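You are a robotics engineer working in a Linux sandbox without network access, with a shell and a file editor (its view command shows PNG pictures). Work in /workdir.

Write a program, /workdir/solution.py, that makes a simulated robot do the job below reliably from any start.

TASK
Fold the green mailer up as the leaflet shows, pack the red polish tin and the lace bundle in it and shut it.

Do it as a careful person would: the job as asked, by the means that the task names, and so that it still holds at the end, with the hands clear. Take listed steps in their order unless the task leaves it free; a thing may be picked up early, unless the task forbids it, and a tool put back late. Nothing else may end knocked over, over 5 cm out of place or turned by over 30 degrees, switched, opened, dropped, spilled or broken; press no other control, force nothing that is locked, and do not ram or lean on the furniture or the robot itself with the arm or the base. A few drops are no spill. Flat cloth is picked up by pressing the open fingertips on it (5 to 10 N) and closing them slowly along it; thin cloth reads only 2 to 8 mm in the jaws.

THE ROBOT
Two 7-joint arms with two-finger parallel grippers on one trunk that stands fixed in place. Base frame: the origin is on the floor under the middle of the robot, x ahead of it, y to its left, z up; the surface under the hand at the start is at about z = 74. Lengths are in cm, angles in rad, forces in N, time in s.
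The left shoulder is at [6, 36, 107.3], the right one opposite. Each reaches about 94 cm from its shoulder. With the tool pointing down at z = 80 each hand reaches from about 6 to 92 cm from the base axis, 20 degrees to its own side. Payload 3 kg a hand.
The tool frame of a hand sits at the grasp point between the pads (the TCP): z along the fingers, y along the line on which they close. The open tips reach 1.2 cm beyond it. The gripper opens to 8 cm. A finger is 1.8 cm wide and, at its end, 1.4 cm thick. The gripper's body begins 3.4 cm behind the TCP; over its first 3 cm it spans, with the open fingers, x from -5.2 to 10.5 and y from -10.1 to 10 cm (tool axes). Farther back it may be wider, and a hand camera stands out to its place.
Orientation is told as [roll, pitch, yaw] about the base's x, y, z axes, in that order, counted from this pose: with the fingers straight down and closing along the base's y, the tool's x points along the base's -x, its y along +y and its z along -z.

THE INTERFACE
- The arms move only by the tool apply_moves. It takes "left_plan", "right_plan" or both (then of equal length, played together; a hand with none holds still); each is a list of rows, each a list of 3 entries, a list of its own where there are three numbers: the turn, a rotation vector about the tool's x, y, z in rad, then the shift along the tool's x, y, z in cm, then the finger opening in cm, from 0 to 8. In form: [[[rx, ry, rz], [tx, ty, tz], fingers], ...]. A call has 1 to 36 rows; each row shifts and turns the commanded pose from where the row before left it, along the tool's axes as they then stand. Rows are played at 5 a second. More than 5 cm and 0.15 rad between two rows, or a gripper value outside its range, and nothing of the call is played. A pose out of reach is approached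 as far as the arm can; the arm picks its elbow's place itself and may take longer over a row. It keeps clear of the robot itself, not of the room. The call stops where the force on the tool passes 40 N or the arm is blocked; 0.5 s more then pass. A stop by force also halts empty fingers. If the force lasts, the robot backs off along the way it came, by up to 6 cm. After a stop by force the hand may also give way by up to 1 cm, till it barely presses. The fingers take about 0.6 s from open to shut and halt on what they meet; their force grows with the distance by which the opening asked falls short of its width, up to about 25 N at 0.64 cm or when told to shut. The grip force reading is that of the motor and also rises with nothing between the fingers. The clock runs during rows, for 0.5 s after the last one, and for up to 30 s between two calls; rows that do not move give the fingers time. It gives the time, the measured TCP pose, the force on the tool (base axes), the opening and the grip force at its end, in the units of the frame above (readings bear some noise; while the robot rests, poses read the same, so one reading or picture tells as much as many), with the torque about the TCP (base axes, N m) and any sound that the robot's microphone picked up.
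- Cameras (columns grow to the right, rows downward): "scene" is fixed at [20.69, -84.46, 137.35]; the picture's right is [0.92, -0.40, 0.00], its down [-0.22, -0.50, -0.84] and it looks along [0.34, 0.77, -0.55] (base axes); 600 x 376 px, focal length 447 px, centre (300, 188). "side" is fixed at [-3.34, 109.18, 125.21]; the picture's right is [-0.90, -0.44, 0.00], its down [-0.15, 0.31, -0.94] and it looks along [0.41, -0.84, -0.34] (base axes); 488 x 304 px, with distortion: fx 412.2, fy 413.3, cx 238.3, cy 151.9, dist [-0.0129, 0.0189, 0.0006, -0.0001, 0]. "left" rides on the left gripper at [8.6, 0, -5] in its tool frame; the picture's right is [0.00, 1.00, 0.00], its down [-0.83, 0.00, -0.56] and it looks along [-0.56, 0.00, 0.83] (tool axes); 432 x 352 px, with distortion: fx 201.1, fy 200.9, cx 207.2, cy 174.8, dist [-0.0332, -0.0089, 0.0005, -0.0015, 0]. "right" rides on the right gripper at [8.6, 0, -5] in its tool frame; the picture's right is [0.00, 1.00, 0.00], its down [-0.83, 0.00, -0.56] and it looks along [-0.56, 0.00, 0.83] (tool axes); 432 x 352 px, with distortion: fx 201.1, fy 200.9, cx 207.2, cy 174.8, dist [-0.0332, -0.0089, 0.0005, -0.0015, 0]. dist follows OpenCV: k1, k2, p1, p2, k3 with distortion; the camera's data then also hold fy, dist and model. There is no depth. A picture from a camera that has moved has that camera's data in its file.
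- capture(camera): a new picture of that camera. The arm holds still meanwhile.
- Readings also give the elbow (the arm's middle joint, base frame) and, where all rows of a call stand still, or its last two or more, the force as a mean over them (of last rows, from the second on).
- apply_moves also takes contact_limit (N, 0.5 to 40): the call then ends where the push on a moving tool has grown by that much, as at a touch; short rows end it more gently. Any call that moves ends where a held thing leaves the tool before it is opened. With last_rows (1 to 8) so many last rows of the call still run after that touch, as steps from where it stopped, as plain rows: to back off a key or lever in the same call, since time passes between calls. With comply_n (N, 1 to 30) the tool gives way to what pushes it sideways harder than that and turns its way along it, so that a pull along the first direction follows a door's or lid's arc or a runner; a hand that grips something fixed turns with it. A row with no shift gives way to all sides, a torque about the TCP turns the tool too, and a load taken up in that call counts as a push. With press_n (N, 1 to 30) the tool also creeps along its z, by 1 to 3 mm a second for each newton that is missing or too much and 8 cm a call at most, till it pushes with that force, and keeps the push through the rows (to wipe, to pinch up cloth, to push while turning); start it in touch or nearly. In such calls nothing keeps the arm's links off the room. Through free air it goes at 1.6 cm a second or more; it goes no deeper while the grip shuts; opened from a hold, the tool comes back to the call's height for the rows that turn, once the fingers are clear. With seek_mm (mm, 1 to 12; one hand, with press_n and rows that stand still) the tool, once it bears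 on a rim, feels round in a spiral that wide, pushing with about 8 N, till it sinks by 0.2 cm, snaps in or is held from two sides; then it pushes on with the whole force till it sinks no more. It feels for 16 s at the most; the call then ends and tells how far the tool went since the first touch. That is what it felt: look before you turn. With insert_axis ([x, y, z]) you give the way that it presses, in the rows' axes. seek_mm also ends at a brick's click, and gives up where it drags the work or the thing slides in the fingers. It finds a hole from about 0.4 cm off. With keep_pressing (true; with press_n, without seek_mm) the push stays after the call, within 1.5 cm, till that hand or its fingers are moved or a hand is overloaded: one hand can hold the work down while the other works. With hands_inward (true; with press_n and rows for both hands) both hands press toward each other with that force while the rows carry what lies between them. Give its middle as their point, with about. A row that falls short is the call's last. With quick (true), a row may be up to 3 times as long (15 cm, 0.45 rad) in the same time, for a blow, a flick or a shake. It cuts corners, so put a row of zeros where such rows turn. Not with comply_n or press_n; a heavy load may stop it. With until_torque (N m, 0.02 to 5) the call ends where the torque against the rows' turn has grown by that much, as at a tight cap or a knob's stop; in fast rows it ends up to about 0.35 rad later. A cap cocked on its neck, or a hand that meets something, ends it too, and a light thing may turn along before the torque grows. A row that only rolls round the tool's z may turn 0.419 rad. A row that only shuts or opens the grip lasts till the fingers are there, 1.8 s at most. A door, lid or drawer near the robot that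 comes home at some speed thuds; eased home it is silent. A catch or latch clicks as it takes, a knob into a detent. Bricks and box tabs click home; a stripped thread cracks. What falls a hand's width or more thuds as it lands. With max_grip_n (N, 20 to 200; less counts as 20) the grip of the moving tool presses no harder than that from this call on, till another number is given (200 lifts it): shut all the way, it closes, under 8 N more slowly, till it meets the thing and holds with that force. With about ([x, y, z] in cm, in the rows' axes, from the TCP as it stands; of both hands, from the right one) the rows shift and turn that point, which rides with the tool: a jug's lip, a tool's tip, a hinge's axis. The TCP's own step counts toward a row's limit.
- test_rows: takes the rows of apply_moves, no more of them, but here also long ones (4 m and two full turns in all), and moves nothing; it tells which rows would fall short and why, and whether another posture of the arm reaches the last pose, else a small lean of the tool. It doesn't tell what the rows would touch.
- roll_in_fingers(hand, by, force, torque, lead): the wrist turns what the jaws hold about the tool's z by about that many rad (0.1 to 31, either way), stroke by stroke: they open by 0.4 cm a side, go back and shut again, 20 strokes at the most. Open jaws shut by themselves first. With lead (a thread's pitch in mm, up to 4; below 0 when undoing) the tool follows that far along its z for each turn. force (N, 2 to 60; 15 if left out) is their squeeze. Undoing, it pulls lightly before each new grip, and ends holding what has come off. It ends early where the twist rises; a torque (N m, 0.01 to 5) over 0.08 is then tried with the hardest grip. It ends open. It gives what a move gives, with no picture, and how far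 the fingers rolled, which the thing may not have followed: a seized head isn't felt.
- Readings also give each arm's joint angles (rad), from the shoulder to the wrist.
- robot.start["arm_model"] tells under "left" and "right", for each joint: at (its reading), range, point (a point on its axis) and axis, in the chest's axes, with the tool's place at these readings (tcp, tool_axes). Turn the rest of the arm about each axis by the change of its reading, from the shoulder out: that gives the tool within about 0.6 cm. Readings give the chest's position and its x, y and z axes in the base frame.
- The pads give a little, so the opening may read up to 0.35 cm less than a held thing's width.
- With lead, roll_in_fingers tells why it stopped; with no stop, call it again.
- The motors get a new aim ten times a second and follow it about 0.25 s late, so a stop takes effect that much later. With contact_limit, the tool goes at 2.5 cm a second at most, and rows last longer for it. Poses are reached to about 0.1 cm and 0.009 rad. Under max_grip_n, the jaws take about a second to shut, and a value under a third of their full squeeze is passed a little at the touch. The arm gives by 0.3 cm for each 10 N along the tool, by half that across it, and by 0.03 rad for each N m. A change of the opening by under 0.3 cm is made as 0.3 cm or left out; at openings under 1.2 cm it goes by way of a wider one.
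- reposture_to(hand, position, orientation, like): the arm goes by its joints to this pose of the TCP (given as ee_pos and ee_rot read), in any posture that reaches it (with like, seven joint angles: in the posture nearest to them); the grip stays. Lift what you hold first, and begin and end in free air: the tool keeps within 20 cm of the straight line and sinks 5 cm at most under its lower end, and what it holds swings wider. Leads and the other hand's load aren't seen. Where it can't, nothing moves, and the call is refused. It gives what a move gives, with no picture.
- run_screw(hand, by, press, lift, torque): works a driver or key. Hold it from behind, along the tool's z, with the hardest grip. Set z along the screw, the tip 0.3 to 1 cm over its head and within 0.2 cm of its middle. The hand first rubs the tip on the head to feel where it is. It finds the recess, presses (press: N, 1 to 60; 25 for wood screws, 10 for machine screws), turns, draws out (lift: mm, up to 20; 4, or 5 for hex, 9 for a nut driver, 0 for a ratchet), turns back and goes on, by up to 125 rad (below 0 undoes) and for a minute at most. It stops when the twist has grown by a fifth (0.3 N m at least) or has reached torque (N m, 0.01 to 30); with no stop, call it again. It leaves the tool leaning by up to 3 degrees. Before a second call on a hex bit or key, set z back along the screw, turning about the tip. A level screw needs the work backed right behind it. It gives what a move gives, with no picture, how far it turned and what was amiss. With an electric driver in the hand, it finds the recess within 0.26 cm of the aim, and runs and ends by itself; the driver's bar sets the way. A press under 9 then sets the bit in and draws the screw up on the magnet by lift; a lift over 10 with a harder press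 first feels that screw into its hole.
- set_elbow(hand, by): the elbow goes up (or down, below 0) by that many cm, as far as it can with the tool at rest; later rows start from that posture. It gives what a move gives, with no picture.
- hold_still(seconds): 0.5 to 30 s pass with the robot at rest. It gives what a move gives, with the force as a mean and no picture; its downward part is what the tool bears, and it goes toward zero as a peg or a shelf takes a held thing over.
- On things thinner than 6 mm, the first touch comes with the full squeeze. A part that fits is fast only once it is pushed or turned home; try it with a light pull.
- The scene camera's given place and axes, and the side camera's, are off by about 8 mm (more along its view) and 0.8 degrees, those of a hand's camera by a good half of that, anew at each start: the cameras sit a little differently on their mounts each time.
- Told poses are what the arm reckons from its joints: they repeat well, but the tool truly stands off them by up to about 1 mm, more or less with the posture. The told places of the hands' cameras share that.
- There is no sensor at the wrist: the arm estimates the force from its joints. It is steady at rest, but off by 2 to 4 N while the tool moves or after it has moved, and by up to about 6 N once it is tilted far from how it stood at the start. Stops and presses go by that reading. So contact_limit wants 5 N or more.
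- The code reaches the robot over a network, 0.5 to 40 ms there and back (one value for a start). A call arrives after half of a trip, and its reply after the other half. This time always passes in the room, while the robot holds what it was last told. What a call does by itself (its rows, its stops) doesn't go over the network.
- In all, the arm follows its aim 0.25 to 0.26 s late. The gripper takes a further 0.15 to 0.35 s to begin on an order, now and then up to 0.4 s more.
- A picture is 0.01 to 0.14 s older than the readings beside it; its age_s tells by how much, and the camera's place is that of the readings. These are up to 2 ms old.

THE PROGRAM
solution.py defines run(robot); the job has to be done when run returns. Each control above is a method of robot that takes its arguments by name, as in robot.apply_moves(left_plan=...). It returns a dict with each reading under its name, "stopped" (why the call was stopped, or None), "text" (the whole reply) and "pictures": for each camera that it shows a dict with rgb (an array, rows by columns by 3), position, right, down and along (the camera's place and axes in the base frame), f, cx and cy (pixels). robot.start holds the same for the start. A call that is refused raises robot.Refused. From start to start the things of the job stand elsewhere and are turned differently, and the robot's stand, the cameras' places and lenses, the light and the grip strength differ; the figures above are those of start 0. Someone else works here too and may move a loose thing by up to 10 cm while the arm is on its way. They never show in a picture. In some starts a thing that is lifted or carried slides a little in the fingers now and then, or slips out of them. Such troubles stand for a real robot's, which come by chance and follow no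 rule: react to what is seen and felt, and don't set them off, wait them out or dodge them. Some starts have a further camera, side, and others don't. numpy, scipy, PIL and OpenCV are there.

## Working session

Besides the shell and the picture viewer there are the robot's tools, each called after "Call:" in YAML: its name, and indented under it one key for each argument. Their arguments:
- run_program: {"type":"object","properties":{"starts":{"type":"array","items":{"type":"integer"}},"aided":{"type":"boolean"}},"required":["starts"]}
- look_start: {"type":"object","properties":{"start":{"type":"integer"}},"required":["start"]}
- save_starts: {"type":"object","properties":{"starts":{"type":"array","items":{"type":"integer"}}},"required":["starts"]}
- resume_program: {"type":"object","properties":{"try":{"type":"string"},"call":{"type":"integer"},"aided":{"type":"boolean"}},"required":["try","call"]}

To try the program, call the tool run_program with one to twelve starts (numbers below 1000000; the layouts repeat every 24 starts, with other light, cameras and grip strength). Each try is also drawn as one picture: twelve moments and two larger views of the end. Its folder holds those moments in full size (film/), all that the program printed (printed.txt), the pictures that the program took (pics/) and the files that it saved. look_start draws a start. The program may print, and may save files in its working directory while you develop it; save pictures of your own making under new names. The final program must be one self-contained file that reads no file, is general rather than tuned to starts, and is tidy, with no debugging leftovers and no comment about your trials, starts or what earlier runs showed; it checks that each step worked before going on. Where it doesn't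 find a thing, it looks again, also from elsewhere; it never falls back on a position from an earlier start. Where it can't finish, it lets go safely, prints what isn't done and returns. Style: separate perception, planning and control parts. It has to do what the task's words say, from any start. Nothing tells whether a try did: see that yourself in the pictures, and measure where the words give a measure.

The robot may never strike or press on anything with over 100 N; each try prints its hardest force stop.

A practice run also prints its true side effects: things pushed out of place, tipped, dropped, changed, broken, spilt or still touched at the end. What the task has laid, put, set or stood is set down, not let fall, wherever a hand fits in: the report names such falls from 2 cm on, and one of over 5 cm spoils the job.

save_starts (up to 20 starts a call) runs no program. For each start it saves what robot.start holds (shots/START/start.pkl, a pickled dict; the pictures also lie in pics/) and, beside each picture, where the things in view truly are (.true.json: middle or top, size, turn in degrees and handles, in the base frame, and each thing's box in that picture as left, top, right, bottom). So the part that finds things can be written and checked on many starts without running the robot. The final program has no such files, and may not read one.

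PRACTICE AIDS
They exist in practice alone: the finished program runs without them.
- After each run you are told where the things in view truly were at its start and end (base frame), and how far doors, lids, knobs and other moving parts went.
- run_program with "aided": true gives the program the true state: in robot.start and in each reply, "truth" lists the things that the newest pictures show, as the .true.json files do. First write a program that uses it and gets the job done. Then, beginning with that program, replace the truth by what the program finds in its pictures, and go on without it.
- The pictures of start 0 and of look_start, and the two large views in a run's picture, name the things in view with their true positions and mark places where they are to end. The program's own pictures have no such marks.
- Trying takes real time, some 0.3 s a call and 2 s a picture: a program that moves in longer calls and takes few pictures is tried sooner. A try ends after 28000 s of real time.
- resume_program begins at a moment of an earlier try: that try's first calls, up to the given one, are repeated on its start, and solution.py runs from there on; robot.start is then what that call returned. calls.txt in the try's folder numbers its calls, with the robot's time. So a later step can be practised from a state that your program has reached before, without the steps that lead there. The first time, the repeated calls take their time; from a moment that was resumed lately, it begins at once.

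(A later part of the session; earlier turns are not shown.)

```bash
cd /workdir; ls; ls src dev
```

```text
__pycache__
dev
pics
runs
shots
solution.py
src
start0
tmp
dev:
dbg.py
geo.py
kin.py
last.sh
lay.py
lib0.py
mk.sh
off.py
steps.py
top.py
vis.py

src:
a_base.py
c_arm.py
e_ctl.py
f_fold.py
```

```bash
cd /workdir; cat src/a_base.py src/c_arm.py
```

```text
"""Fold a flat mailer blank into a box, pack a tin and a lace bundle in it and shut it.

Units are cm, N and degrees. The mailer frame has its origin on the table under the middle of
the box's base, X toward the lid, Y to the left of X and Z up.
"""
import re

import cv2
import numpy as np
from scipy.optimize import least_squares
from scipy.spatial.transform import Rotation

LEFT, RIGHT = "left", "right"
OTHER = {LEFT: RIGHT, RIGHT: LEFT}
HAND_ON = {1: LEFT, -1: RIGHT}      # the hand that works on the +Y and on the -Y side
TOOL_DOWN = np.diag([-1.0, 1.0, -1.0])
TIP = 1.2                           # the finger tips lie this far beyond the TCP
FINGER = 1.4                        # thickness of a finger at its tip


class Failure(Exception):
    """A step could not be done."""


# =================================================================================== geometry

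def sin(deg):
    return np.sin(np.radians(deg))


def cos(deg):
    return np.cos(np.radians(deg))


def wrap(deg):
    return (deg + 180.0) % 360.0 - 180.0


def spin(axis, deg):
    """Rotation matrix about a unit axis."""
    x, y, z = axis
    k = np.array([[0.0, -z, y], [z, 0.0, -x], [-y, x, 0.0]])
    return np.eye(3) + sin(deg) * k + (1.0 - cos(deg)) * k @ k


def yaw(deg):
    return spin((0, 0, 1), deg)


def rotvec(matrix):
    return Rotation.from_matrix(matrix).as_rotvec()


def down(camera_heading):
    """Tool pointing down, with its camera toward this heading."""
    return yaw(camera_heading - 180.0) @ TOOL_DOWN


def lean(heading, deg):
    """Rotation that tips the top of the tool toward this heading."""
    return spin((-sin(heading), cos(heading), 0.0), deg)


def pad(rot, opening, heading, along=TIP):
    """Tool coordinates of a point on the pad of the finger that lies toward this heading."""
    side = np.sign(rot[:, 1] @ (cos(heading), sin(heading), 0.0))
    return np.array([0.0, side * opening / 2.0, along])


def lowest_tip(rot, opening):
    """Height of the lowest corner of the finger tips over the point midway between them."""
    reach = opening / 2.0 + FINGER
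    return -0.88 * abs(rot[2, 0]) - reach * abs(rot[2, 1])


class Pose:
    """Where a hand is to be: TCP position, tool axes and finger opening."""

    def __init__(self, position, rot, opening):
        self.p, self.rot, self.opening = np.array(position, float), rot, float(opening)

    def shifted(self, shift):
        return Pose(self.p + shift, self.rot, self.opening)

    def raised(self, height):
        return self.shifted((0.0, 0.0, height))

    def backed(self, distance):
        return self.shifted(-distance * self.rot[:, 2])

    def opened(self, opening):
        return Pose(self.p, self.rot, opening)

    def toward(self, other, share):
        turn = Rotation.from_rotvec(rotvec(self.rot.T @ other.rot) * share).as_matrix()
        return Pose(self.p + (other.p - self.p) * share, self.rot @ turn, other.opening)

    def steps_to(self, other, step, turn):
        angle = np.degrees(np.linalg.norm(rotvec(self.rot.T @ other.rot)))
        return int(max(1, np.ceil(max(np.linalg.norm(other.p - self.p) / step, angle / turn) - 1e-6)))


class Frame:
    """A frame that stands on the table."""

    def __init__(self, origin, heading):
        self.origin, self.heading, self.rot = np.array(origin, float), float(heading), yaw(heading)

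    def world(self, points):
        return np.asarray(points, float) @ self.rot.T + self.origin

    def local(self, points):
        return (np.asarray(points, float) - self.origin) @ self.rot

    def pose(self, point, rot, opening, tool_point=(0.0, 0.0, TIP)):
        """The hand pose that puts a point of the tool on a point of this frame."""
        rot = self.rot @ rot
        return Pose(self.world(point) - rot @ np.asarray(tool_point, float), rot, opening)

    def carried(self, pose, goal):
        """A hand pose that moves along when this frame moves to the goal frame."""
        return Pose(goal.world(self.local(pose.p)), goal.rot @ self.rot.T @ pose.rot, pose.opening)

    def toward(self, other, share):
        return Frame(self.origin + (other.origin - self.origin) * share,
                     self.heading + wrap(other.heading - self.heading) * share)


def polar(centre, radius, deg):
    """(outward, up) of a point on a panel that is folded up by deg about a crease at centre."""
    return centre[0] + radius * cos(deg), centre[1] + radius * sin(deg)


def dense(start, path, step, turn):
    poses = []
    for goal in path:
        n = start.steps_to(goal, step, turn)
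        poses += [start.toward(goal, (i + 1) / n) for i in range(n)]
        start = goal
    return poses


# ============================================================================ planning: arms

class Kinematics:
    """One arm, from the model that the robot tells at the start."""

    def __init__(self, start, hand):
        model = start["arm_model"][hand]
        axes, chest = np.array(start["chest axes"]).T, np.array(start["chest position"])
        self.zero, self.limits = np.array(model["at"]), np.array(model["range"])
        self.points = np.array(model["point"]) @ axes.T + chest
        self.axes = np.array(model["axis"]) @ axes.T
        self.axes /= np.linalg.norm(self.axes, axis=1)[:, None]
        self.tcp, self.tool = axes @ model["tcp"] + chest, axes @ np.array(model["tool_axes"]).T
        self.side = 1.0 if hand == LEFT else -1.0

    def forward(self, q):
        rot, shift, points, axes = np.eye(3), np.zeros(3), [], []
        turns = Rotation.from_rotvec(self.axes * (q - self.zero)[:, None]).as_matrix()
        for turn, point, axis in zip(turns, self.points, self.axes):
            points.append(rot @ point + shift)
            axes.append(rot @ axis)
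            shift, rot = shift + rot @ (point - turn @ point), rot @ turn
        return rot @ self.tcp + shift, rot @ self.tool, np.array(points), np.array(axes)

    def solve(self, pose, q, rounds=8, swivel=None):
        """Least joint motion from q to the pose; with swivel, the elbow is drawn that far out."""
        for i in range(rounds):
            p, rot, points, axes = self.forward(q)
            error = np.r_[(pose.p - p) / 30.0, rotvec(pose.rot @ rot.T)]
            steering = swivel is not None and i < rounds - 6
            if np.linalg.norm(error) < 1e-3 and not steering:
                break
            jac = np.vstack([np.cross(axes, p - points).T / 30.0, axes.T])
            inverse = jac.T @ np.linalg.inv(jac @ jac.T + 1e-3 * np.eye(6))
            step = inverse @ error
            if steering:
                step += (np.eye(7) - inverse @ jac)[:, 2] * (swivel - q[2])
            q = np.clip(q + step * min(1.0, 0.5 / (np.abs(step).max() + 1e-9)), *self.limits.T)
        return q, np.linalg.norm(error), points

    def ease(self, q, points):
        """How far a posture is from joint limits, singular wrists and a low or inward elbow."""
        limit = np.minimum(q - self.limits[:, 0], self.limits[:, 1] - q).min()
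        elbow = points[3] - points[0]
        return min(limit + 0.25, 0.8 * q[5], (elbow[2] + 10.0) / 25.0, (self.side * elbow[1] + 25.0) / 25.0)

    def follow(self, q, poses):
        """The worst ease along a path that is tracked from q, and the last posture."""
        worst = 9.0
        for pose in poses:
            q, error, points = self.solve(pose, q)
            worst = min(worst, self.ease(q, points) if error < 4e-3 else -error)
            if worst < 0.0:
                break
        return worst, q

    def posture_for(self, path):
        """The best posture in which to begin a path, with its score (below 0: out of reach)."""
        poses = dense(path[0], path, 8.0, 20.0)
        best = (-9.0, None)
        for swivel in (1.1, 0.7, 0.2):
            for roll, twist in ((-1.0, -2.4), (-1.0, 0.6), (1.0, -0.8)):
                seed = np.array([0.2 - 0.5 * swivel, 0.4 + 0.6 * swivel, swivel, 2.0, roll * swivel, 1.1, twist])
                q, _, _ = self.solve(path[0], seed, 24, swivel)
                score = self.follow(q, poses)[0]
                if score > best[0] + 0.02:
                    best = (score, q)
            if best[0] > 0.6:
                break
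        return best
```

```bash
cd /workdir; cat src/e_ctl.py src/f_fold.py; cat dev/dbg.py dev/steps.py dev/mk.sh dev/last.sh dev/off.py
```

```text
# ============================================================================ control: hands

class Hands:
    """Moves the two hands through poses in the base frame."""

    STIFFNESS = 28.0    # N for each cm that a hand is sent into what it touches

    def __init__(self, robot):
        self.robot, self.state = robot, robot.start
        self.arm = {hand: Kinematics(robot.start, hand) for hand in OTHER}
        self.aim = {hand: self.measured(hand) for hand in OTHER}
        self.rest_force = {hand: np.zeros(3) for hand in OTHER}

    def measured(self, hand):
        rot = Rotation.from_euler("xyz", self.state[hand + "_ee_rot"]).as_matrix() @ TOOL_DOWN
        return Pose(self.state[hand + "_ee_pos"], rot, np.clip(self.opening(hand), 0.0, 8.0))

    def opening(self, hand):
        return self.state[hand + "_opening"]

    def joints(self, hand):
        return np.array(self.state[hand + "_joint angles"])

    def force(self, hand):
        return np.array(self.state[hand + "_ft_force"]) - self.rest_force[hand]

    def tare(self, hand):
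        self.rest_force[hand] = np.array(self.state[hand + "_ft_force"])

    def play(self, paths, step=3.0, turn=7.0, carrying=False, **options):
        """Plays paths (hand: poses, equally many for both). Tells why it stopped early, if it did."""
        rows = {hand: [] for hand in paths}
        last = {hand: self.aim[hand] for hand in paths}
        for goals in zip(*paths.values()):
            goals = dict(zip(paths, goals))
            n = max(last[hand].steps_to(goals[hand], step, turn) for hand in paths)
            for hand in paths:
                rows[hand] += [last[hand].toward(goals[hand], (i + 1) / n) for i in range(n)]
            last = goals
        while any(rows.values()):
            total = len(next(iter(rows.values())))
            size = -(-total // -(-total // 36))
            plans = {hand + "_plan": [self.row(hand, pose) for pose in rows[hand][:size]] for hand in paths}
            self.state = self.robot.apply_moves(**plans, **options)
            why = self.state["stopped"] or next((key for key in self.state if "out of reach" in key), None)
            if why:
                size = min(size, int(re.search(r"row (\d+)|$", why).group(1) or size))
                for hand in paths:
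                    self.aim[hand] = self.measured(hand).opened(rows[hand][size - 1].opening)
                if carrying or "held thing left" not in why:
                    return why
                for hand in paths:      # a panel that springs off the pads is no reason to stop
                    rows[hand].insert(size, rows[hand][size - 1])
            rows = {hand: poses[size:] for hand, poses in rows.items()}
        return None

    def row(self, hand, pose):
        here, self.aim[hand] = self.aim[hand], pose
        return [rotvec(here.rot.T @ pose.rot).tolist(), (here.rot.T @ (pose.p - here.p)).tolist(), pose.opening]

    def move(self, hand, path, step=3.0, turn=7.0, **options):
        """Like play for one hand, but a stop is a failure."""
        why = self.play({hand: path if isinstance(path, list) else [path]}, step, turn, **options)
        if why:
            raise Failure(f"the {hand} hand was stopped: {why}")

    def grip(self, hand, opening, **options):
        self.move(hand, self.aim[hand].opened(opening), **options)

    def press(self, hand, newtons, travel=1.2):
        """Sends the hand down (or up) until it bears on the work with this force."""
        start = self.aim[hand].p[2]
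        for _ in range(8):
            missing = newtons - self.force(hand)[2]
            room = travel - (start - self.aim[hand].p[2])
            if abs(missing) < 2.5 or room < 0.05:
                break
            self.move(hand, self.aim[hand].raised(-min(room, np.clip(missing / self.STIFFNESS, -0.6, 0.6))), 0.15)
        return self.force(hand)[2] > 0.6 * newtons

    def rise(self, hand, height):
        """Straight up to this height, as far as the arm reaches."""
        if self.aim[hand].p[2] < height - 0.5:
            self.play({hand: [self.aim[hand].raised(height - self.aim[hand].p[2])]}, 4.5)

    def fly(self, hand, path, height):
        """Goes at this height to over the first pose of a path, in a posture that suits the whole path."""
        arm = self.arm[hand]
        over = path[0].raised(max(0.0, height - path[0].p[2]))
        self.rise(hand, min(height, over.p[2]))
        score, q = arm.posture_for([over] + path)
        if score < 0.0:
            raise Failure(f"the {hand} hand cannot reach its work")
        direct, _ = arm.follow(self.joints(hand), dense(self.aim[hand], [over] + path, 8.0, 20.0))
        self.trace(hand, score, direct, q)
        if direct > min(0.5, score - 0.1):
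            self.move(hand, over, 4.5, 8.0)
            return
        angles = Rotation.from_matrix(over.rot @ TOOL_DOWN.T).as_euler("xyz")
        self.state = self.robot.reposture_to(hand=hand, position=over.p.tolist(), orientation=angles.tolist(),
                                             like=q.tolist())
        self.aim[hand] = self.measured(hand).opened(self.aim[hand].opening)
        self.move(hand, over)

    def trace(self, hand, score, direct, q): print('   fly', hand, '%.2f %.2f' % (score, direct), q)



# ======================================================================= planning: the folds

BASE_X, BASE_Y = 5.65, 9.83                  # creases round the base
WALL, ROLL, SIDE_TIP, FLAP_TIP = 6.27, 16.8, 22.8, 28.5
AXIS = 0.15                                  # height of the creases over the table


def base_hold(box, x, y, camera, tilt, opening, height=0.3):
    """Finger tips on the base of the box, the tool leaning toward its camera."""
    rot = lean(camera, tilt) @ down(camera)
    return box.pose((x, y, height - lowest_tip(rot, opening)), rot, opening)


class Crease:
    """Hand poses for a panel that folds up about a level crease, with the fingers closing across it.

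    The panel lies toward heading, the crease is offset from the middle of the base, and the hand
    works at the place along (to the left of heading).
    """

    def __init__(self, box, heading, offset, along, camera):
        self.box, self.heading, self.offset, self.along, self.camera = box, heading, offset, along, camera

    def at(self, out, up, roll, opening=8.0, reach=TIP):
        """The outer pad, at reach along the finger, on a point beyond the crease."""
        rot = lean(self.heading, roll) @ down(self.camera)
        point = yaw(self.heading) @ (self.offset + out, self.along, up)
        return self.box.pose(point, rot, opening, pad(rot, opening, self.heading, reach))

    def pad(self, radius, deg, roll, opening=8.0, reach=TIP):
        return self.at(*polar((0.0, AXIS), radius, deg), roll, opening, reach)

    def pinch(self, radius, deg, opening=0.0):
        """The fingers astride the panel, with the TCP at this radius."""
        return self.pad(radius, deg, 90.0 - deg, 0.0, 0.0).opened(opening)

    def closing(self, radius, deg):
        """From the outer pad flat on the panel to a pinch."""
        return [self.pad(radius, deg - 2.0, 90.0 - deg, opening, 0.0) for opening in (8, 6.5, 5, 3.5, 2, 1.5, 1.5)
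                ] + [self.pinch(radius, deg)] * 3


def tilted(box, pose, heading, offset, deg):
    """A hand pose turned about a line on the table, so that what lies toward heading rises."""
    turn = lean(box.heading + heading, -deg)
    pivot = box.world(yaw(heading) @ (offset, 0.0, 0.0))
    return Pose(pivot + turn @ (pose.p - pivot), turn @ pose.rot, pose.opening)

# ---- dev only
import builtins, traceback
np.set_printoptions(precision=2, suppress=True, linewidth=170)
_log=open('log.txt','w')
def print(*a): builtins.print(*a,file=_log,flush=True)
_P={'front wall':(None,(-5.65,0),(0,1),(-8.77,0)),'back wall':(None,(5.65,0),(0,-1),(8.8,0)),
 'lid':('back wall',(11.95,0),(0,-1),(17.45,0)),'tuck flap':('lid',(22.92,0),(0,-1),(25.72,0))}
for _n,_s in (('left',1),('right',-1)):
    _P.update({_n+' front ear':('front wall',(-8.87,9.49*_s),(_s,0),(-8.66,12*_s)),_n+' back ear':('back wall',(8.87,9.49*_s),(_s,0),(8.66,12*_s)),
      _n+' outer wall':(None,(0,9.83*_s),(_s,0),(0,12.98*_s)),_n+' wall top':(_n+' outer wall',(0,16.12*_s),(_s,0),(0,16.48*_s)),
      _n+' inner wall':(_n+' wall top',(0,16.8*_s),(_s,0),(0,19.915*_s)),_n+' lid wing':('lid',(17.26,8.72*_s),(_s,0),(17.48,11.03*_s))})
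def _ab(k): return ''.join(w[0] for w in k.split()) if ' ' in k else k
class Dbg:
    """truth helper"""
    def __init__(s,H): s.H=H; s.T={}; s.a={}; s.M=None
    def look(s,tag=None,cams=('scene',)):
        fresh={}
        for c in cams:
            try: rep=s.H.robot.capture(camera=c)
            except s.H.robot.Refused: continue
            for t in rep.get('truth') or []: fresh[t['name'].replace('green mailer ','')]=t
        s.T.update(fresh); a={_ab(k):t['now'] for k,t in fresh.items() if 'now' in t}; s.a.update(a)
        m=fresh.get('green mailer')
        if m:
            th=[]
            for k,t in fresh.items():
                if k in('front wall','back wall','lid','tuck flap'): th.append(np.degrees(np.arctan2(t['axis'][1],t['axis'][0]))-(90 if k=='front wall' else -90))
            s.M=Frame((*m['centre'][:2],74.),m['yaw']+90)
            A=[(0,0)];B=[m['centre'][:2]]
            for k in('front wall','back wall','left outer wall','right outer wall'):
                if k in fresh: A.append(_P[k][1]); B.append(fresh[k]['pivot'][:2])
            if len(A)>2 and m['tilt']<2:
                A=np.array(A);B=np.array(B); x=A-A.mean(0); c=B-B.mean(0)
                th=np.degrees(np.arctan2((x[:,0]*c[:,1]-x[:,1]*c[:,0]).sum(),(x*c).sum())); th=s.M.heading+np.clip(wrap(th-s.M.heading),-.5,.5)
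                s.M=Frame((*(B.mean(0)-yaw(th)[:2,:2]@A.mean(0)),74.),th)
        if tag is not None:
            print(tag,'|',' '.join('%s=%.0f'%(k,v) for k,v in sorted(a.items()) if abs(v)>1.6),'|',('%.1f %.1f z%.1f yaw%.0f tilt%d'%(*m['centre'],m['yaw']+90,m['tilt'])) if m else '?','|',
              *['%s%s/%.2f'%(h[0].upper(),(s.M.rot.T@s.H.force(h)).round().astype(int),s.H.opening(h)) for h in OTHER],'t%.0f'%s.H.state['time_s'])
            builtins.print(repr(dict(tag=str(tag),a=s.a,o=s.M.origin.tolist(),yaw=s.M.heading,**{h:(s.H.measured(h).p.tolist(),s.H.measured(h).rot.tolist(),s.H.opening(h)) for h in OTHER})),file=open('states.txt','a'))
        return s.M
def guarded(f):
    def run(robot):
        try: f(robot)
        except Exception: print(traceback.format_exc()[-700:])
    return run
def resumed(robot,**openings):
    H=Hands(robot)
    for h,g in openings.items(): H.aim[h]=H.aim[h].opened(g)
    return H,Dbg(H)

def make_handle(H,D,s,G,cam=180,x=1):
    M=D.look('start'); me,ot=HAND_ON[s],HAND_ON[-s]
    hold=base_hold(M,x,-3*s,-90*s,15,5.6)
    H.fly(ot,[hold],100); H.move(ot,hold.raised(.7)); H.tare(ot); H.move(ot,hold,.2); H.press(ot,14)
    C=Crease(M,90*s,ROLL,-s*x,cam); grip=C.pinch(4.6,55)
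    H.fly(me,[C.at(6.8,1,3),grip,M.carried(grip,G)],100); H.move(me,C.at(6.8,1,3)); H.tare(me); H.move(me,C.at(6.8,-.05,2.6),.25)
    H.move(me,C.at(5.65,-.05,2.6),.2); H.move(me,[C.at(5.6,.6,2.6),C.at(5.45,1.5,2.6)],.4)
    m=H.measured(me); y=s*M.local(m.p+m.rot@pad(m.rot,8,M.heading+90*s))[1]
    H.move(me,[C.at(6.5,1.5,2.6),C.at(6.5,-.05,2.6)],.5); M2=D.look('down'); print('pad',y,'edge',s*M.local(M2.world((x,s*22.8,0)))[1])
    C.box=M=M2; H.press(ot,20); H.move(me,C.at(5.82,-.05,2.6),.2); D.look('pushed')
    H.move(me,[C.at(5.82-h*h/22,h,2.6+h*3) for h in (.5,1,1.5,2,2.5,3)],.5); D.look('up3')
    H.move(me,[C.at(4.6,3.8,20),C.at(3.8,4.5,28),C.pad(5.7,55,35)],.6); D.look('up')
    H.move(me,C.closing(4.6,55),1); M=D.look('gripped'); grip=H.aim[me]
    H.rise(ot,100)
    H.move(me,[M.carried(grip.raised(.4),M.toward(G,f)) for f in (0,.25,.5,.75,1)],1.5,4); H.move(me,H.aim[me].raised(-.4)); return D.look('dragged')

def front_wall(H,D,s):
    M=D.look(); me,ot=HAND_ON[-s],HAND_ON[s]; grip=H.aim[ot]
    C=Crease(M,180,BASE_X,5.5*s,-90*s); under=lambda g: C.at(4.25,1.6,40,g); out=C.at(7.8,1.6,40)
    H.fly(me,[out,under(8)]+[C.pinch(4.35,t) for t in (55,90,122)],95); H.move(me,out); H.tare(me)
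    H.move(ot,tilted(M,grip,180,11.9,8).raised(7),1); D.look('tilted'); print(M.local(D.T['front wall']['centre']))
    H.move(me,under(8),1); low=tilted(M,grip,180,11.9,6).raised(4.2); H.move(ot,low,.7); D.look('propped'); print(M.local(D.T['front wall']['centre']))
    H.move(me,[under(g) for g in (7,6,5,4,3,2.4,1.8,1.8,1.8)]); D.look('caught'); print(M.local(D.T['front wall']['centre']))
    low=low.opened(6); H.move(ot,[low]*3+[low.backed(5),low.backed(5).shifted(M.rot@(0,8*s,8))],2); D.look('freed'); print(M.local(D.T['front wall']['centre']))
    p=C.pinch(4.35,57).raised(.4); H.move(me,p.opened(1.8),.7); H.move(me,[p]*4); D.look('pinched'); print(M.local(D.T['front wall']['pivot']))
    H.move(me,[C.pinch(4.35,t) for t in (60,68,76,84,90)]); M2=D.look(90);  print(M.local(D.T['front wall']['pivot']))
    H.move(me,[C.pinch(4.2,t) for t in (98,106,114,122)]); D.look(122);  print(M.local(D.T['front wall']['pivot']))
    H.move(me,[C.pinch(4.35,t) for t in (114,106,98,90,82,74,68)]); p=C.pinch(4.35,68,4); H.move(me,[p,p,p,p.backed(5)]); return D.look('front done')

def held(H,me,ot,n,path,step,turn=7):
    for p in path:
        for _ in range(3):
            why=H.play({me:p},step,turn)
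            if not why: break
            print('   STOP',why[:90]); H.press(ot,n); p=p[-1:]

def back_wall(H,D):
    M=D.look(); me,ot=LEFT,RIGHT
    rot=lean(0,4)@down(180); hold=M.pose((-.5,-5.3,.3-lowest_tip(rot,5.6)),rot,5.6)
    H.fly(ot,[hold],90); H.move(ot,hold.raised(.7)); H.tare(ot); H.move(ot,hold,.2); H.press(ot,14)
    C=Crease(M,0,BASE_X,-5,90); L=FLAP_TIP-BASE_X
    stroke=lambda:[C.pad(L-.1,t,22,8,-.3) for t in range(7,68,6)]+[C.pad(L-1.5,t,max(0,90-t)) for t in range(73,140,6)]
    H.fly(me,[C.at(L+.8,1,3)]+stroke(),95); H.move(me,C.at(L+.8,1,3)); H.tare(me); H.move(me,C.at(L+.8,-.05,2.6),.25)
    H.move(me,C.at(L-.35,-.05,2.6),.2); H.move(me,[C.at(L-.4,.6,2.6),C.at(L-.45,1.6,2.6)],.4,3); D.look('lift'); H.press(ot,17)
    held(H,me,ot,17,[[C.pad(L-.4,t,2.6) for t in range(6,46,3)]],1.25); D.look(45)
    H.move(me,[C.pad(L-.3,39,2.6),C.pad(L+1,31,2.6),C.pad(L+2,7,22,8,-.3)],2); M=C.box=D.look('dropped'); st=stroke()
    hold2=base_hold(M,0,-15,-90,18,7)
    H.fly(ot,[hold2],87); H.move(ot,hold2.raised(.7)); H.tare(ot); H.move(ot,hold2,.2); H.press(ot,15)
    for i in range(0,len(st),4): held(H,me,ot,15,[st[i:i+4]],1.5); D.look(7+6*i+18)
    H.move(me,[C.pad(L-1.5,t,max(0,90-t)) for t in range(133,66,-6)]); H.move(me,H.aim[me].backed(5)); D.look('back released'); H.move(ot,H.aim[ot].backed(8)); return D.look('back done')
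#!/bin/bash
# solution.py = src parts + debug helpers + test read from stdin
cd /workdir; cat src/*.py dev/dbg.py dev/steps.py - > solution.py; python3 -m py_compile solution.py
#!/bin/bash
for d in $(ls -d /workdir/runs/* | tail -${1:-1}); do echo $d calls $(tail -1 $d/calls.txt | cut -d' ' -f1); tail -5 $d/printed.txt; f=$(find $d -name log.txt); [ -n "$f" ] && cat $f; done
import pickle,sys,glob
for _f in sorted(glob.glob('/workdir/src/*.py')): exec(open(_f).read())
np.set_printoptions(precision=2,suppress=True,linewidth=160)
st=pickle.load(open('/workdir/shots/13/start.pkl','rb'))
K={h:Kinematics(st,h) for h in OTHER}
def score(h,path): s,q=K[h].posture_for(path); return round(float(s),2)
```

View /workdir/start0/pics/000_scene.png

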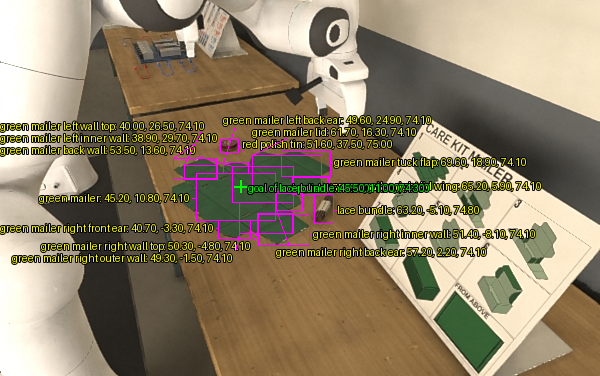

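```bash
cd /workdir; ls runs/033*; ls runs/033*/film runs/033*/pics | head -60; ls tmp | head -80; cat dev/geo.py; cat dev/vis.py
```

```text
calls.txt
film
film.png
log.txt
pics
printed.txt
solution.py
states.txt
runs/033_start13/film:
00_69s.png
01_69s.png
02_74s.png
03_87s.png
04_93s.png
05_96s.png
06_106s.png
07_108s.png
08_112s.png
09_116s.png
10_120s.png
11_121s.png

runs/033_start13/pics:
065_scene.json
065_scene.png
066_scene.json
066_scene.png
082_scene.json
082_scene.png
085_scene.json
085_scene.png
087_scene.json
087_scene.png
095_scene.json
095_scene.png
097_scene.json
097_scene.png
099_scene.json
099_scene.png
101_scene.json
101_scene.png
103_scene.json
103_scene.png
105_scene.json
105_scene.png
108_scene.json
108_scene.png
110_scene.json
110_scene.png
a.png
b.png
c.png
t.py
import numpy as np, cv2
from scipy.spatial import ConvexHull
from scipy.spatial.transform import Rotation as Rot
R0=np.diag([-1.,1.,-1.])
def Rv(v,d): return Rot.from_rotvec(np.radians(d)*np.array(v,float)).as_matrix()
Rx=lambda d:Rv((1,0,0),d); Ry=lambda d:Rv((0,1,0),d); Rz=lambda d:Rv((0,0,1),d)
rect=lambda a,b,c,d:[(a,c),(b,c),(b,d),(a,d)]
P={'base':(None,(0,0),(0,1),rect(-5.65,5.65,-9.83,9.83)),'fw':(None,(-5.65,0),(0,1),rect(-11.9,-5.65,-9.49,9.49)),'bw':(None,(5.65,0),(0,-1),rect(5.65,11.95,-9.49,9.49)),
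 'lid':('bw',(11.95,0),(0,-1),rect(11.95,22.92,-8.72,8.72)),'tf':('lid',(22.92,0),(0,-1),[(22.92,-8.4),(27.5,-8.4),(28.5,-7),(28.5,7),(27.5,8.4),(22.92,8.4)])}
EAR=[(0,.3),(4.6,.3),(5,.7),(5,4.7),(2.6,6),(0,6.05)]
for n,s in (('l',1),('r',-1)):
    P[n+'fe']=('fw',(0,9.49*s),(s,0),[(-5.65-h,s*(9.49+a)) for a,h in EAR]); P[n+'be']=('bw',(0,9.49*s),(s,0),[(5.65+h,s*(9.49+a)) for a,h in EAR])
    P[n+'ow']=(None,(0,9.83*s),(s,0),rect(-5.55,5.55,9.83*s,16.12*s)); P[n+'wt']=(n+'ow',(0,16.12*s),(s,0),rect(-5.2,5.2,16.12*s,16.8*s))
    P[n+'iw']=(n+'wt',(0,16.8*s),(s,0),[(-5.2,16.8*s),(5.2,16.8*s),(5,22.8*s),(-5,22.8*s)])
    P[n+'lw']=('lid',(0,8.72*s),(s,0),[(x,y*s) for x,y in [(12.3,8.72),(12.7,10.2),(13.6,11.6),(15.2,13),(17.2,14.05),(20.6,14.05),(22.3,8.72)]])
def put(n,V,a):
    V=np.array(V,float)
    while n and n!='base':
        par,pv,ax,_=P[n]; pv=np.array([*pv,.15]); V=pv+(V-pv)@Rv((*ax,0),a.get(n,0)).T; n=par
    return V
def mailer(a): return {n:put(n,[(x,y,z) for x,y in P[n][3] for z in (0,.3)],a) for n in P}
def box(x,y,z): return [(a,b,c) for a in x for b in y for c in z]
def hand(p,R,g,tag=''):
    S={}
    for n,s in (('f+',1),('f-',-1)):
        S[n]=[(x,s*(g/2+y),z) for x in (-.88,.88) for y,z in ((0,1.2),(1.4,1.2),(2.6,-2.2),(2.6,-3.4),(0,-3.4))]
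    S['body']=box((-2.2,2.2),(-10.2,10.2),(-3.4,))+box((-3.2,3.2),(-10.2,10.2),(-7,-10.5))
    S['blk']=box((-5.2,0),(-1.6,1.6),(-4.3,-7.8)); S['cam']=box((8.1,10.5),(-1.3,1.3),(-3.8,-6.6)); S['brk']=box((2,9),(-1,1),(-6.5,-7.5))
    S['l7']=[(4.6*np.cos(t),4.6*np.sin(t),z) for t in np.arange(12)*np.pi/6 for z in (-10.5,-17)]
    S['l6']=[(5.5*np.cos(t),5.5*np.sin(t),z) for t in np.arange(12)*np.pi/6 for z in (-17,-28)]
    return {tag+n:np.array(V,float)@R.T+p for n,V in S.items()}
def dist(A,B):
    """separating-axis gap (negative: overlap)"""
    ha,hb=ConvexHull(A,qhull_options='QJ'),ConvexHull(B,qhull_options='QJ')
    def dirs(h,V):
        e=np.vstack([V[h.simplices[:,i]]-V[h.simplices[:,i-1]] for i in range(3)]); e/=np.linalg.norm(e,axis=1)[:,None]+1e-9
        e*=np.sign(e@[.61,.53,.59])[:,None]; return np.unique(e.round(2),axis=0)
    c=np.cross(dirs(ha,A)[:,None],dirs(hb,B)[None]).reshape(-1,3); N=np.vstack([ha.equations[:,:3],hb.equations[:,:3],c]); l=np.linalg.norm(N,axis=1); N=N[l>.05]/l[l>.05,None]
    a,b=A@N.T,B@N.T; return np.maximum(a.min(0)-b.max(0),b.min(0)-a.max(0)).max()
def near(H,S,lim=1.,table=True):
    out=[]
    for h,A in H.items():
        if table and A[:,2].min()<lim: out.append((h,'table',round(A[:,2].min(),1)))
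        for n,B in S.items():
            if max((A.min(0)-B.max(0)).max(),(B.min(0)-A.max(0)).max())<lim:
                d=dist(A,B)
                if d<lim: out.append((h,n,round(d,1)))
    return ' '.join('%s/%s:%.1f'%o for o in out)
def render(S,az,el,c=(0,0,8),w=50,n=360):
    d=-np.array([np.cos(np.radians(el))*np.cos(np.radians(az)),np.cos(np.radians(el))*np.sin(np.radians(az)),np.sin(np.radians(el))])
    r=np.array([-np.sin(np.radians(az)),np.cos(np.radians(az)),0]); u=np.cross(-d,r); m=int(n*.8)
    X,Y=np.meshgrid((np.arange(n)-n/2)*w/n,-(np.arange(m)-m/2)*w/n); O=np.array(c)+X[...,None]*r+Y[...,None]*u
    Z=np.full((m,n),1e9); I=np.full((m,n,3),235.); ID=np.zeros((m,n),int)
    for k,(name,V) in enumerate(S.items()):
        E=np.unique(ConvexHull(V).equations.round(4),axis=0); q=E[:,:3]@d; q=np.where(abs(q)<1e-6,1e-6,q); T=-(O@E[:,:3].T+E[:,3])/q
        t0=np.where(q<0,T,-1e9); f=t0.argmax(-1); t0=t0.max(-1); t1=np.where(q>0,T,1e9).min(-1); hit=(t0<t1)&(t0<Z)
        col=(70,170,90) if name in P else (90,120,230) if name[0]=='L' else (230,110,90)
        sh=.55+.45*np.abs(E[:,:3]@(.5*u+.3*r-.8*d)); Z[hit]=t0[hit]; I[hit]=sh[f[hit]][:,None]*col; ID[hit]=k*99+f[hit]+1
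    I[1:][ID[1:]!=ID[:-1]]*=.6; I[:,1:][ID[:,1:]!=ID[:,:-1]]*=.6
    return I.astype(np.uint8)
def show(scenes,views=((180,0),(90,0),(180,90),(215,30)),f='tmp/a.png',**k):
    cv2.imwrite(f,np.vstack([np.hstack([render(S,*v,**k) for v in views]) for S in scenes])[...,::-1])
def at(p,R,g,off=(0,0,1.2)): return (np.array(p,float)-R@np.array(off,float),R,g)
import cv2,numpy as np,json,glob,os,sys
def load(path):
    d=json.load(open(path.replace('.png','.json'))); d['rgb']=cv2.imread(path)[...,::-1].copy()
    for k in ('position','right','down','along'): d[k]=np.array(d[k])
    return d
def project(c,P):
    d=P-c['position']; z=d@c['along']; x=d@c['right']/z; y=d@c['down']/z
    if 'dist' in c:
        k1,k2,p1,p2,k3=c['dist']; r=x*x+y*y; s=1+k1*r+k2*r*r+k3*r**3
        bad=r>2.5
        x,y=x*s+2*p1*x*y+p2*(r+2*x*x),y*s+p1*(r+2*y*y)+2*p2*x*y
        x=np.where(bad,99,x)
    x=np.where(z>0,x,99)
    return np.stack([c['cx']+c['f']*x,c['cy']+c.get('fy',c['f'])*y],-1)
def ortho(c,org,ang,xr,yr,res,z):
    X,Y=np.meshgrid(np.arange(*xr,res),np.arange(yr[1],yr[0],-res))
    a=np.radians(ang); P=np.stack([org[0]+X*np.cos(a)-Y*np.sin(a),org[1]+X*np.sin(a)+Y*np.cos(a),X*0+z],-1)
    uv=project(c,P).astype(np.float32)
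    return cv2.remap(c['rgb'],uv[...,0],uv[...,1],cv2.INTER_CUBIC)
```

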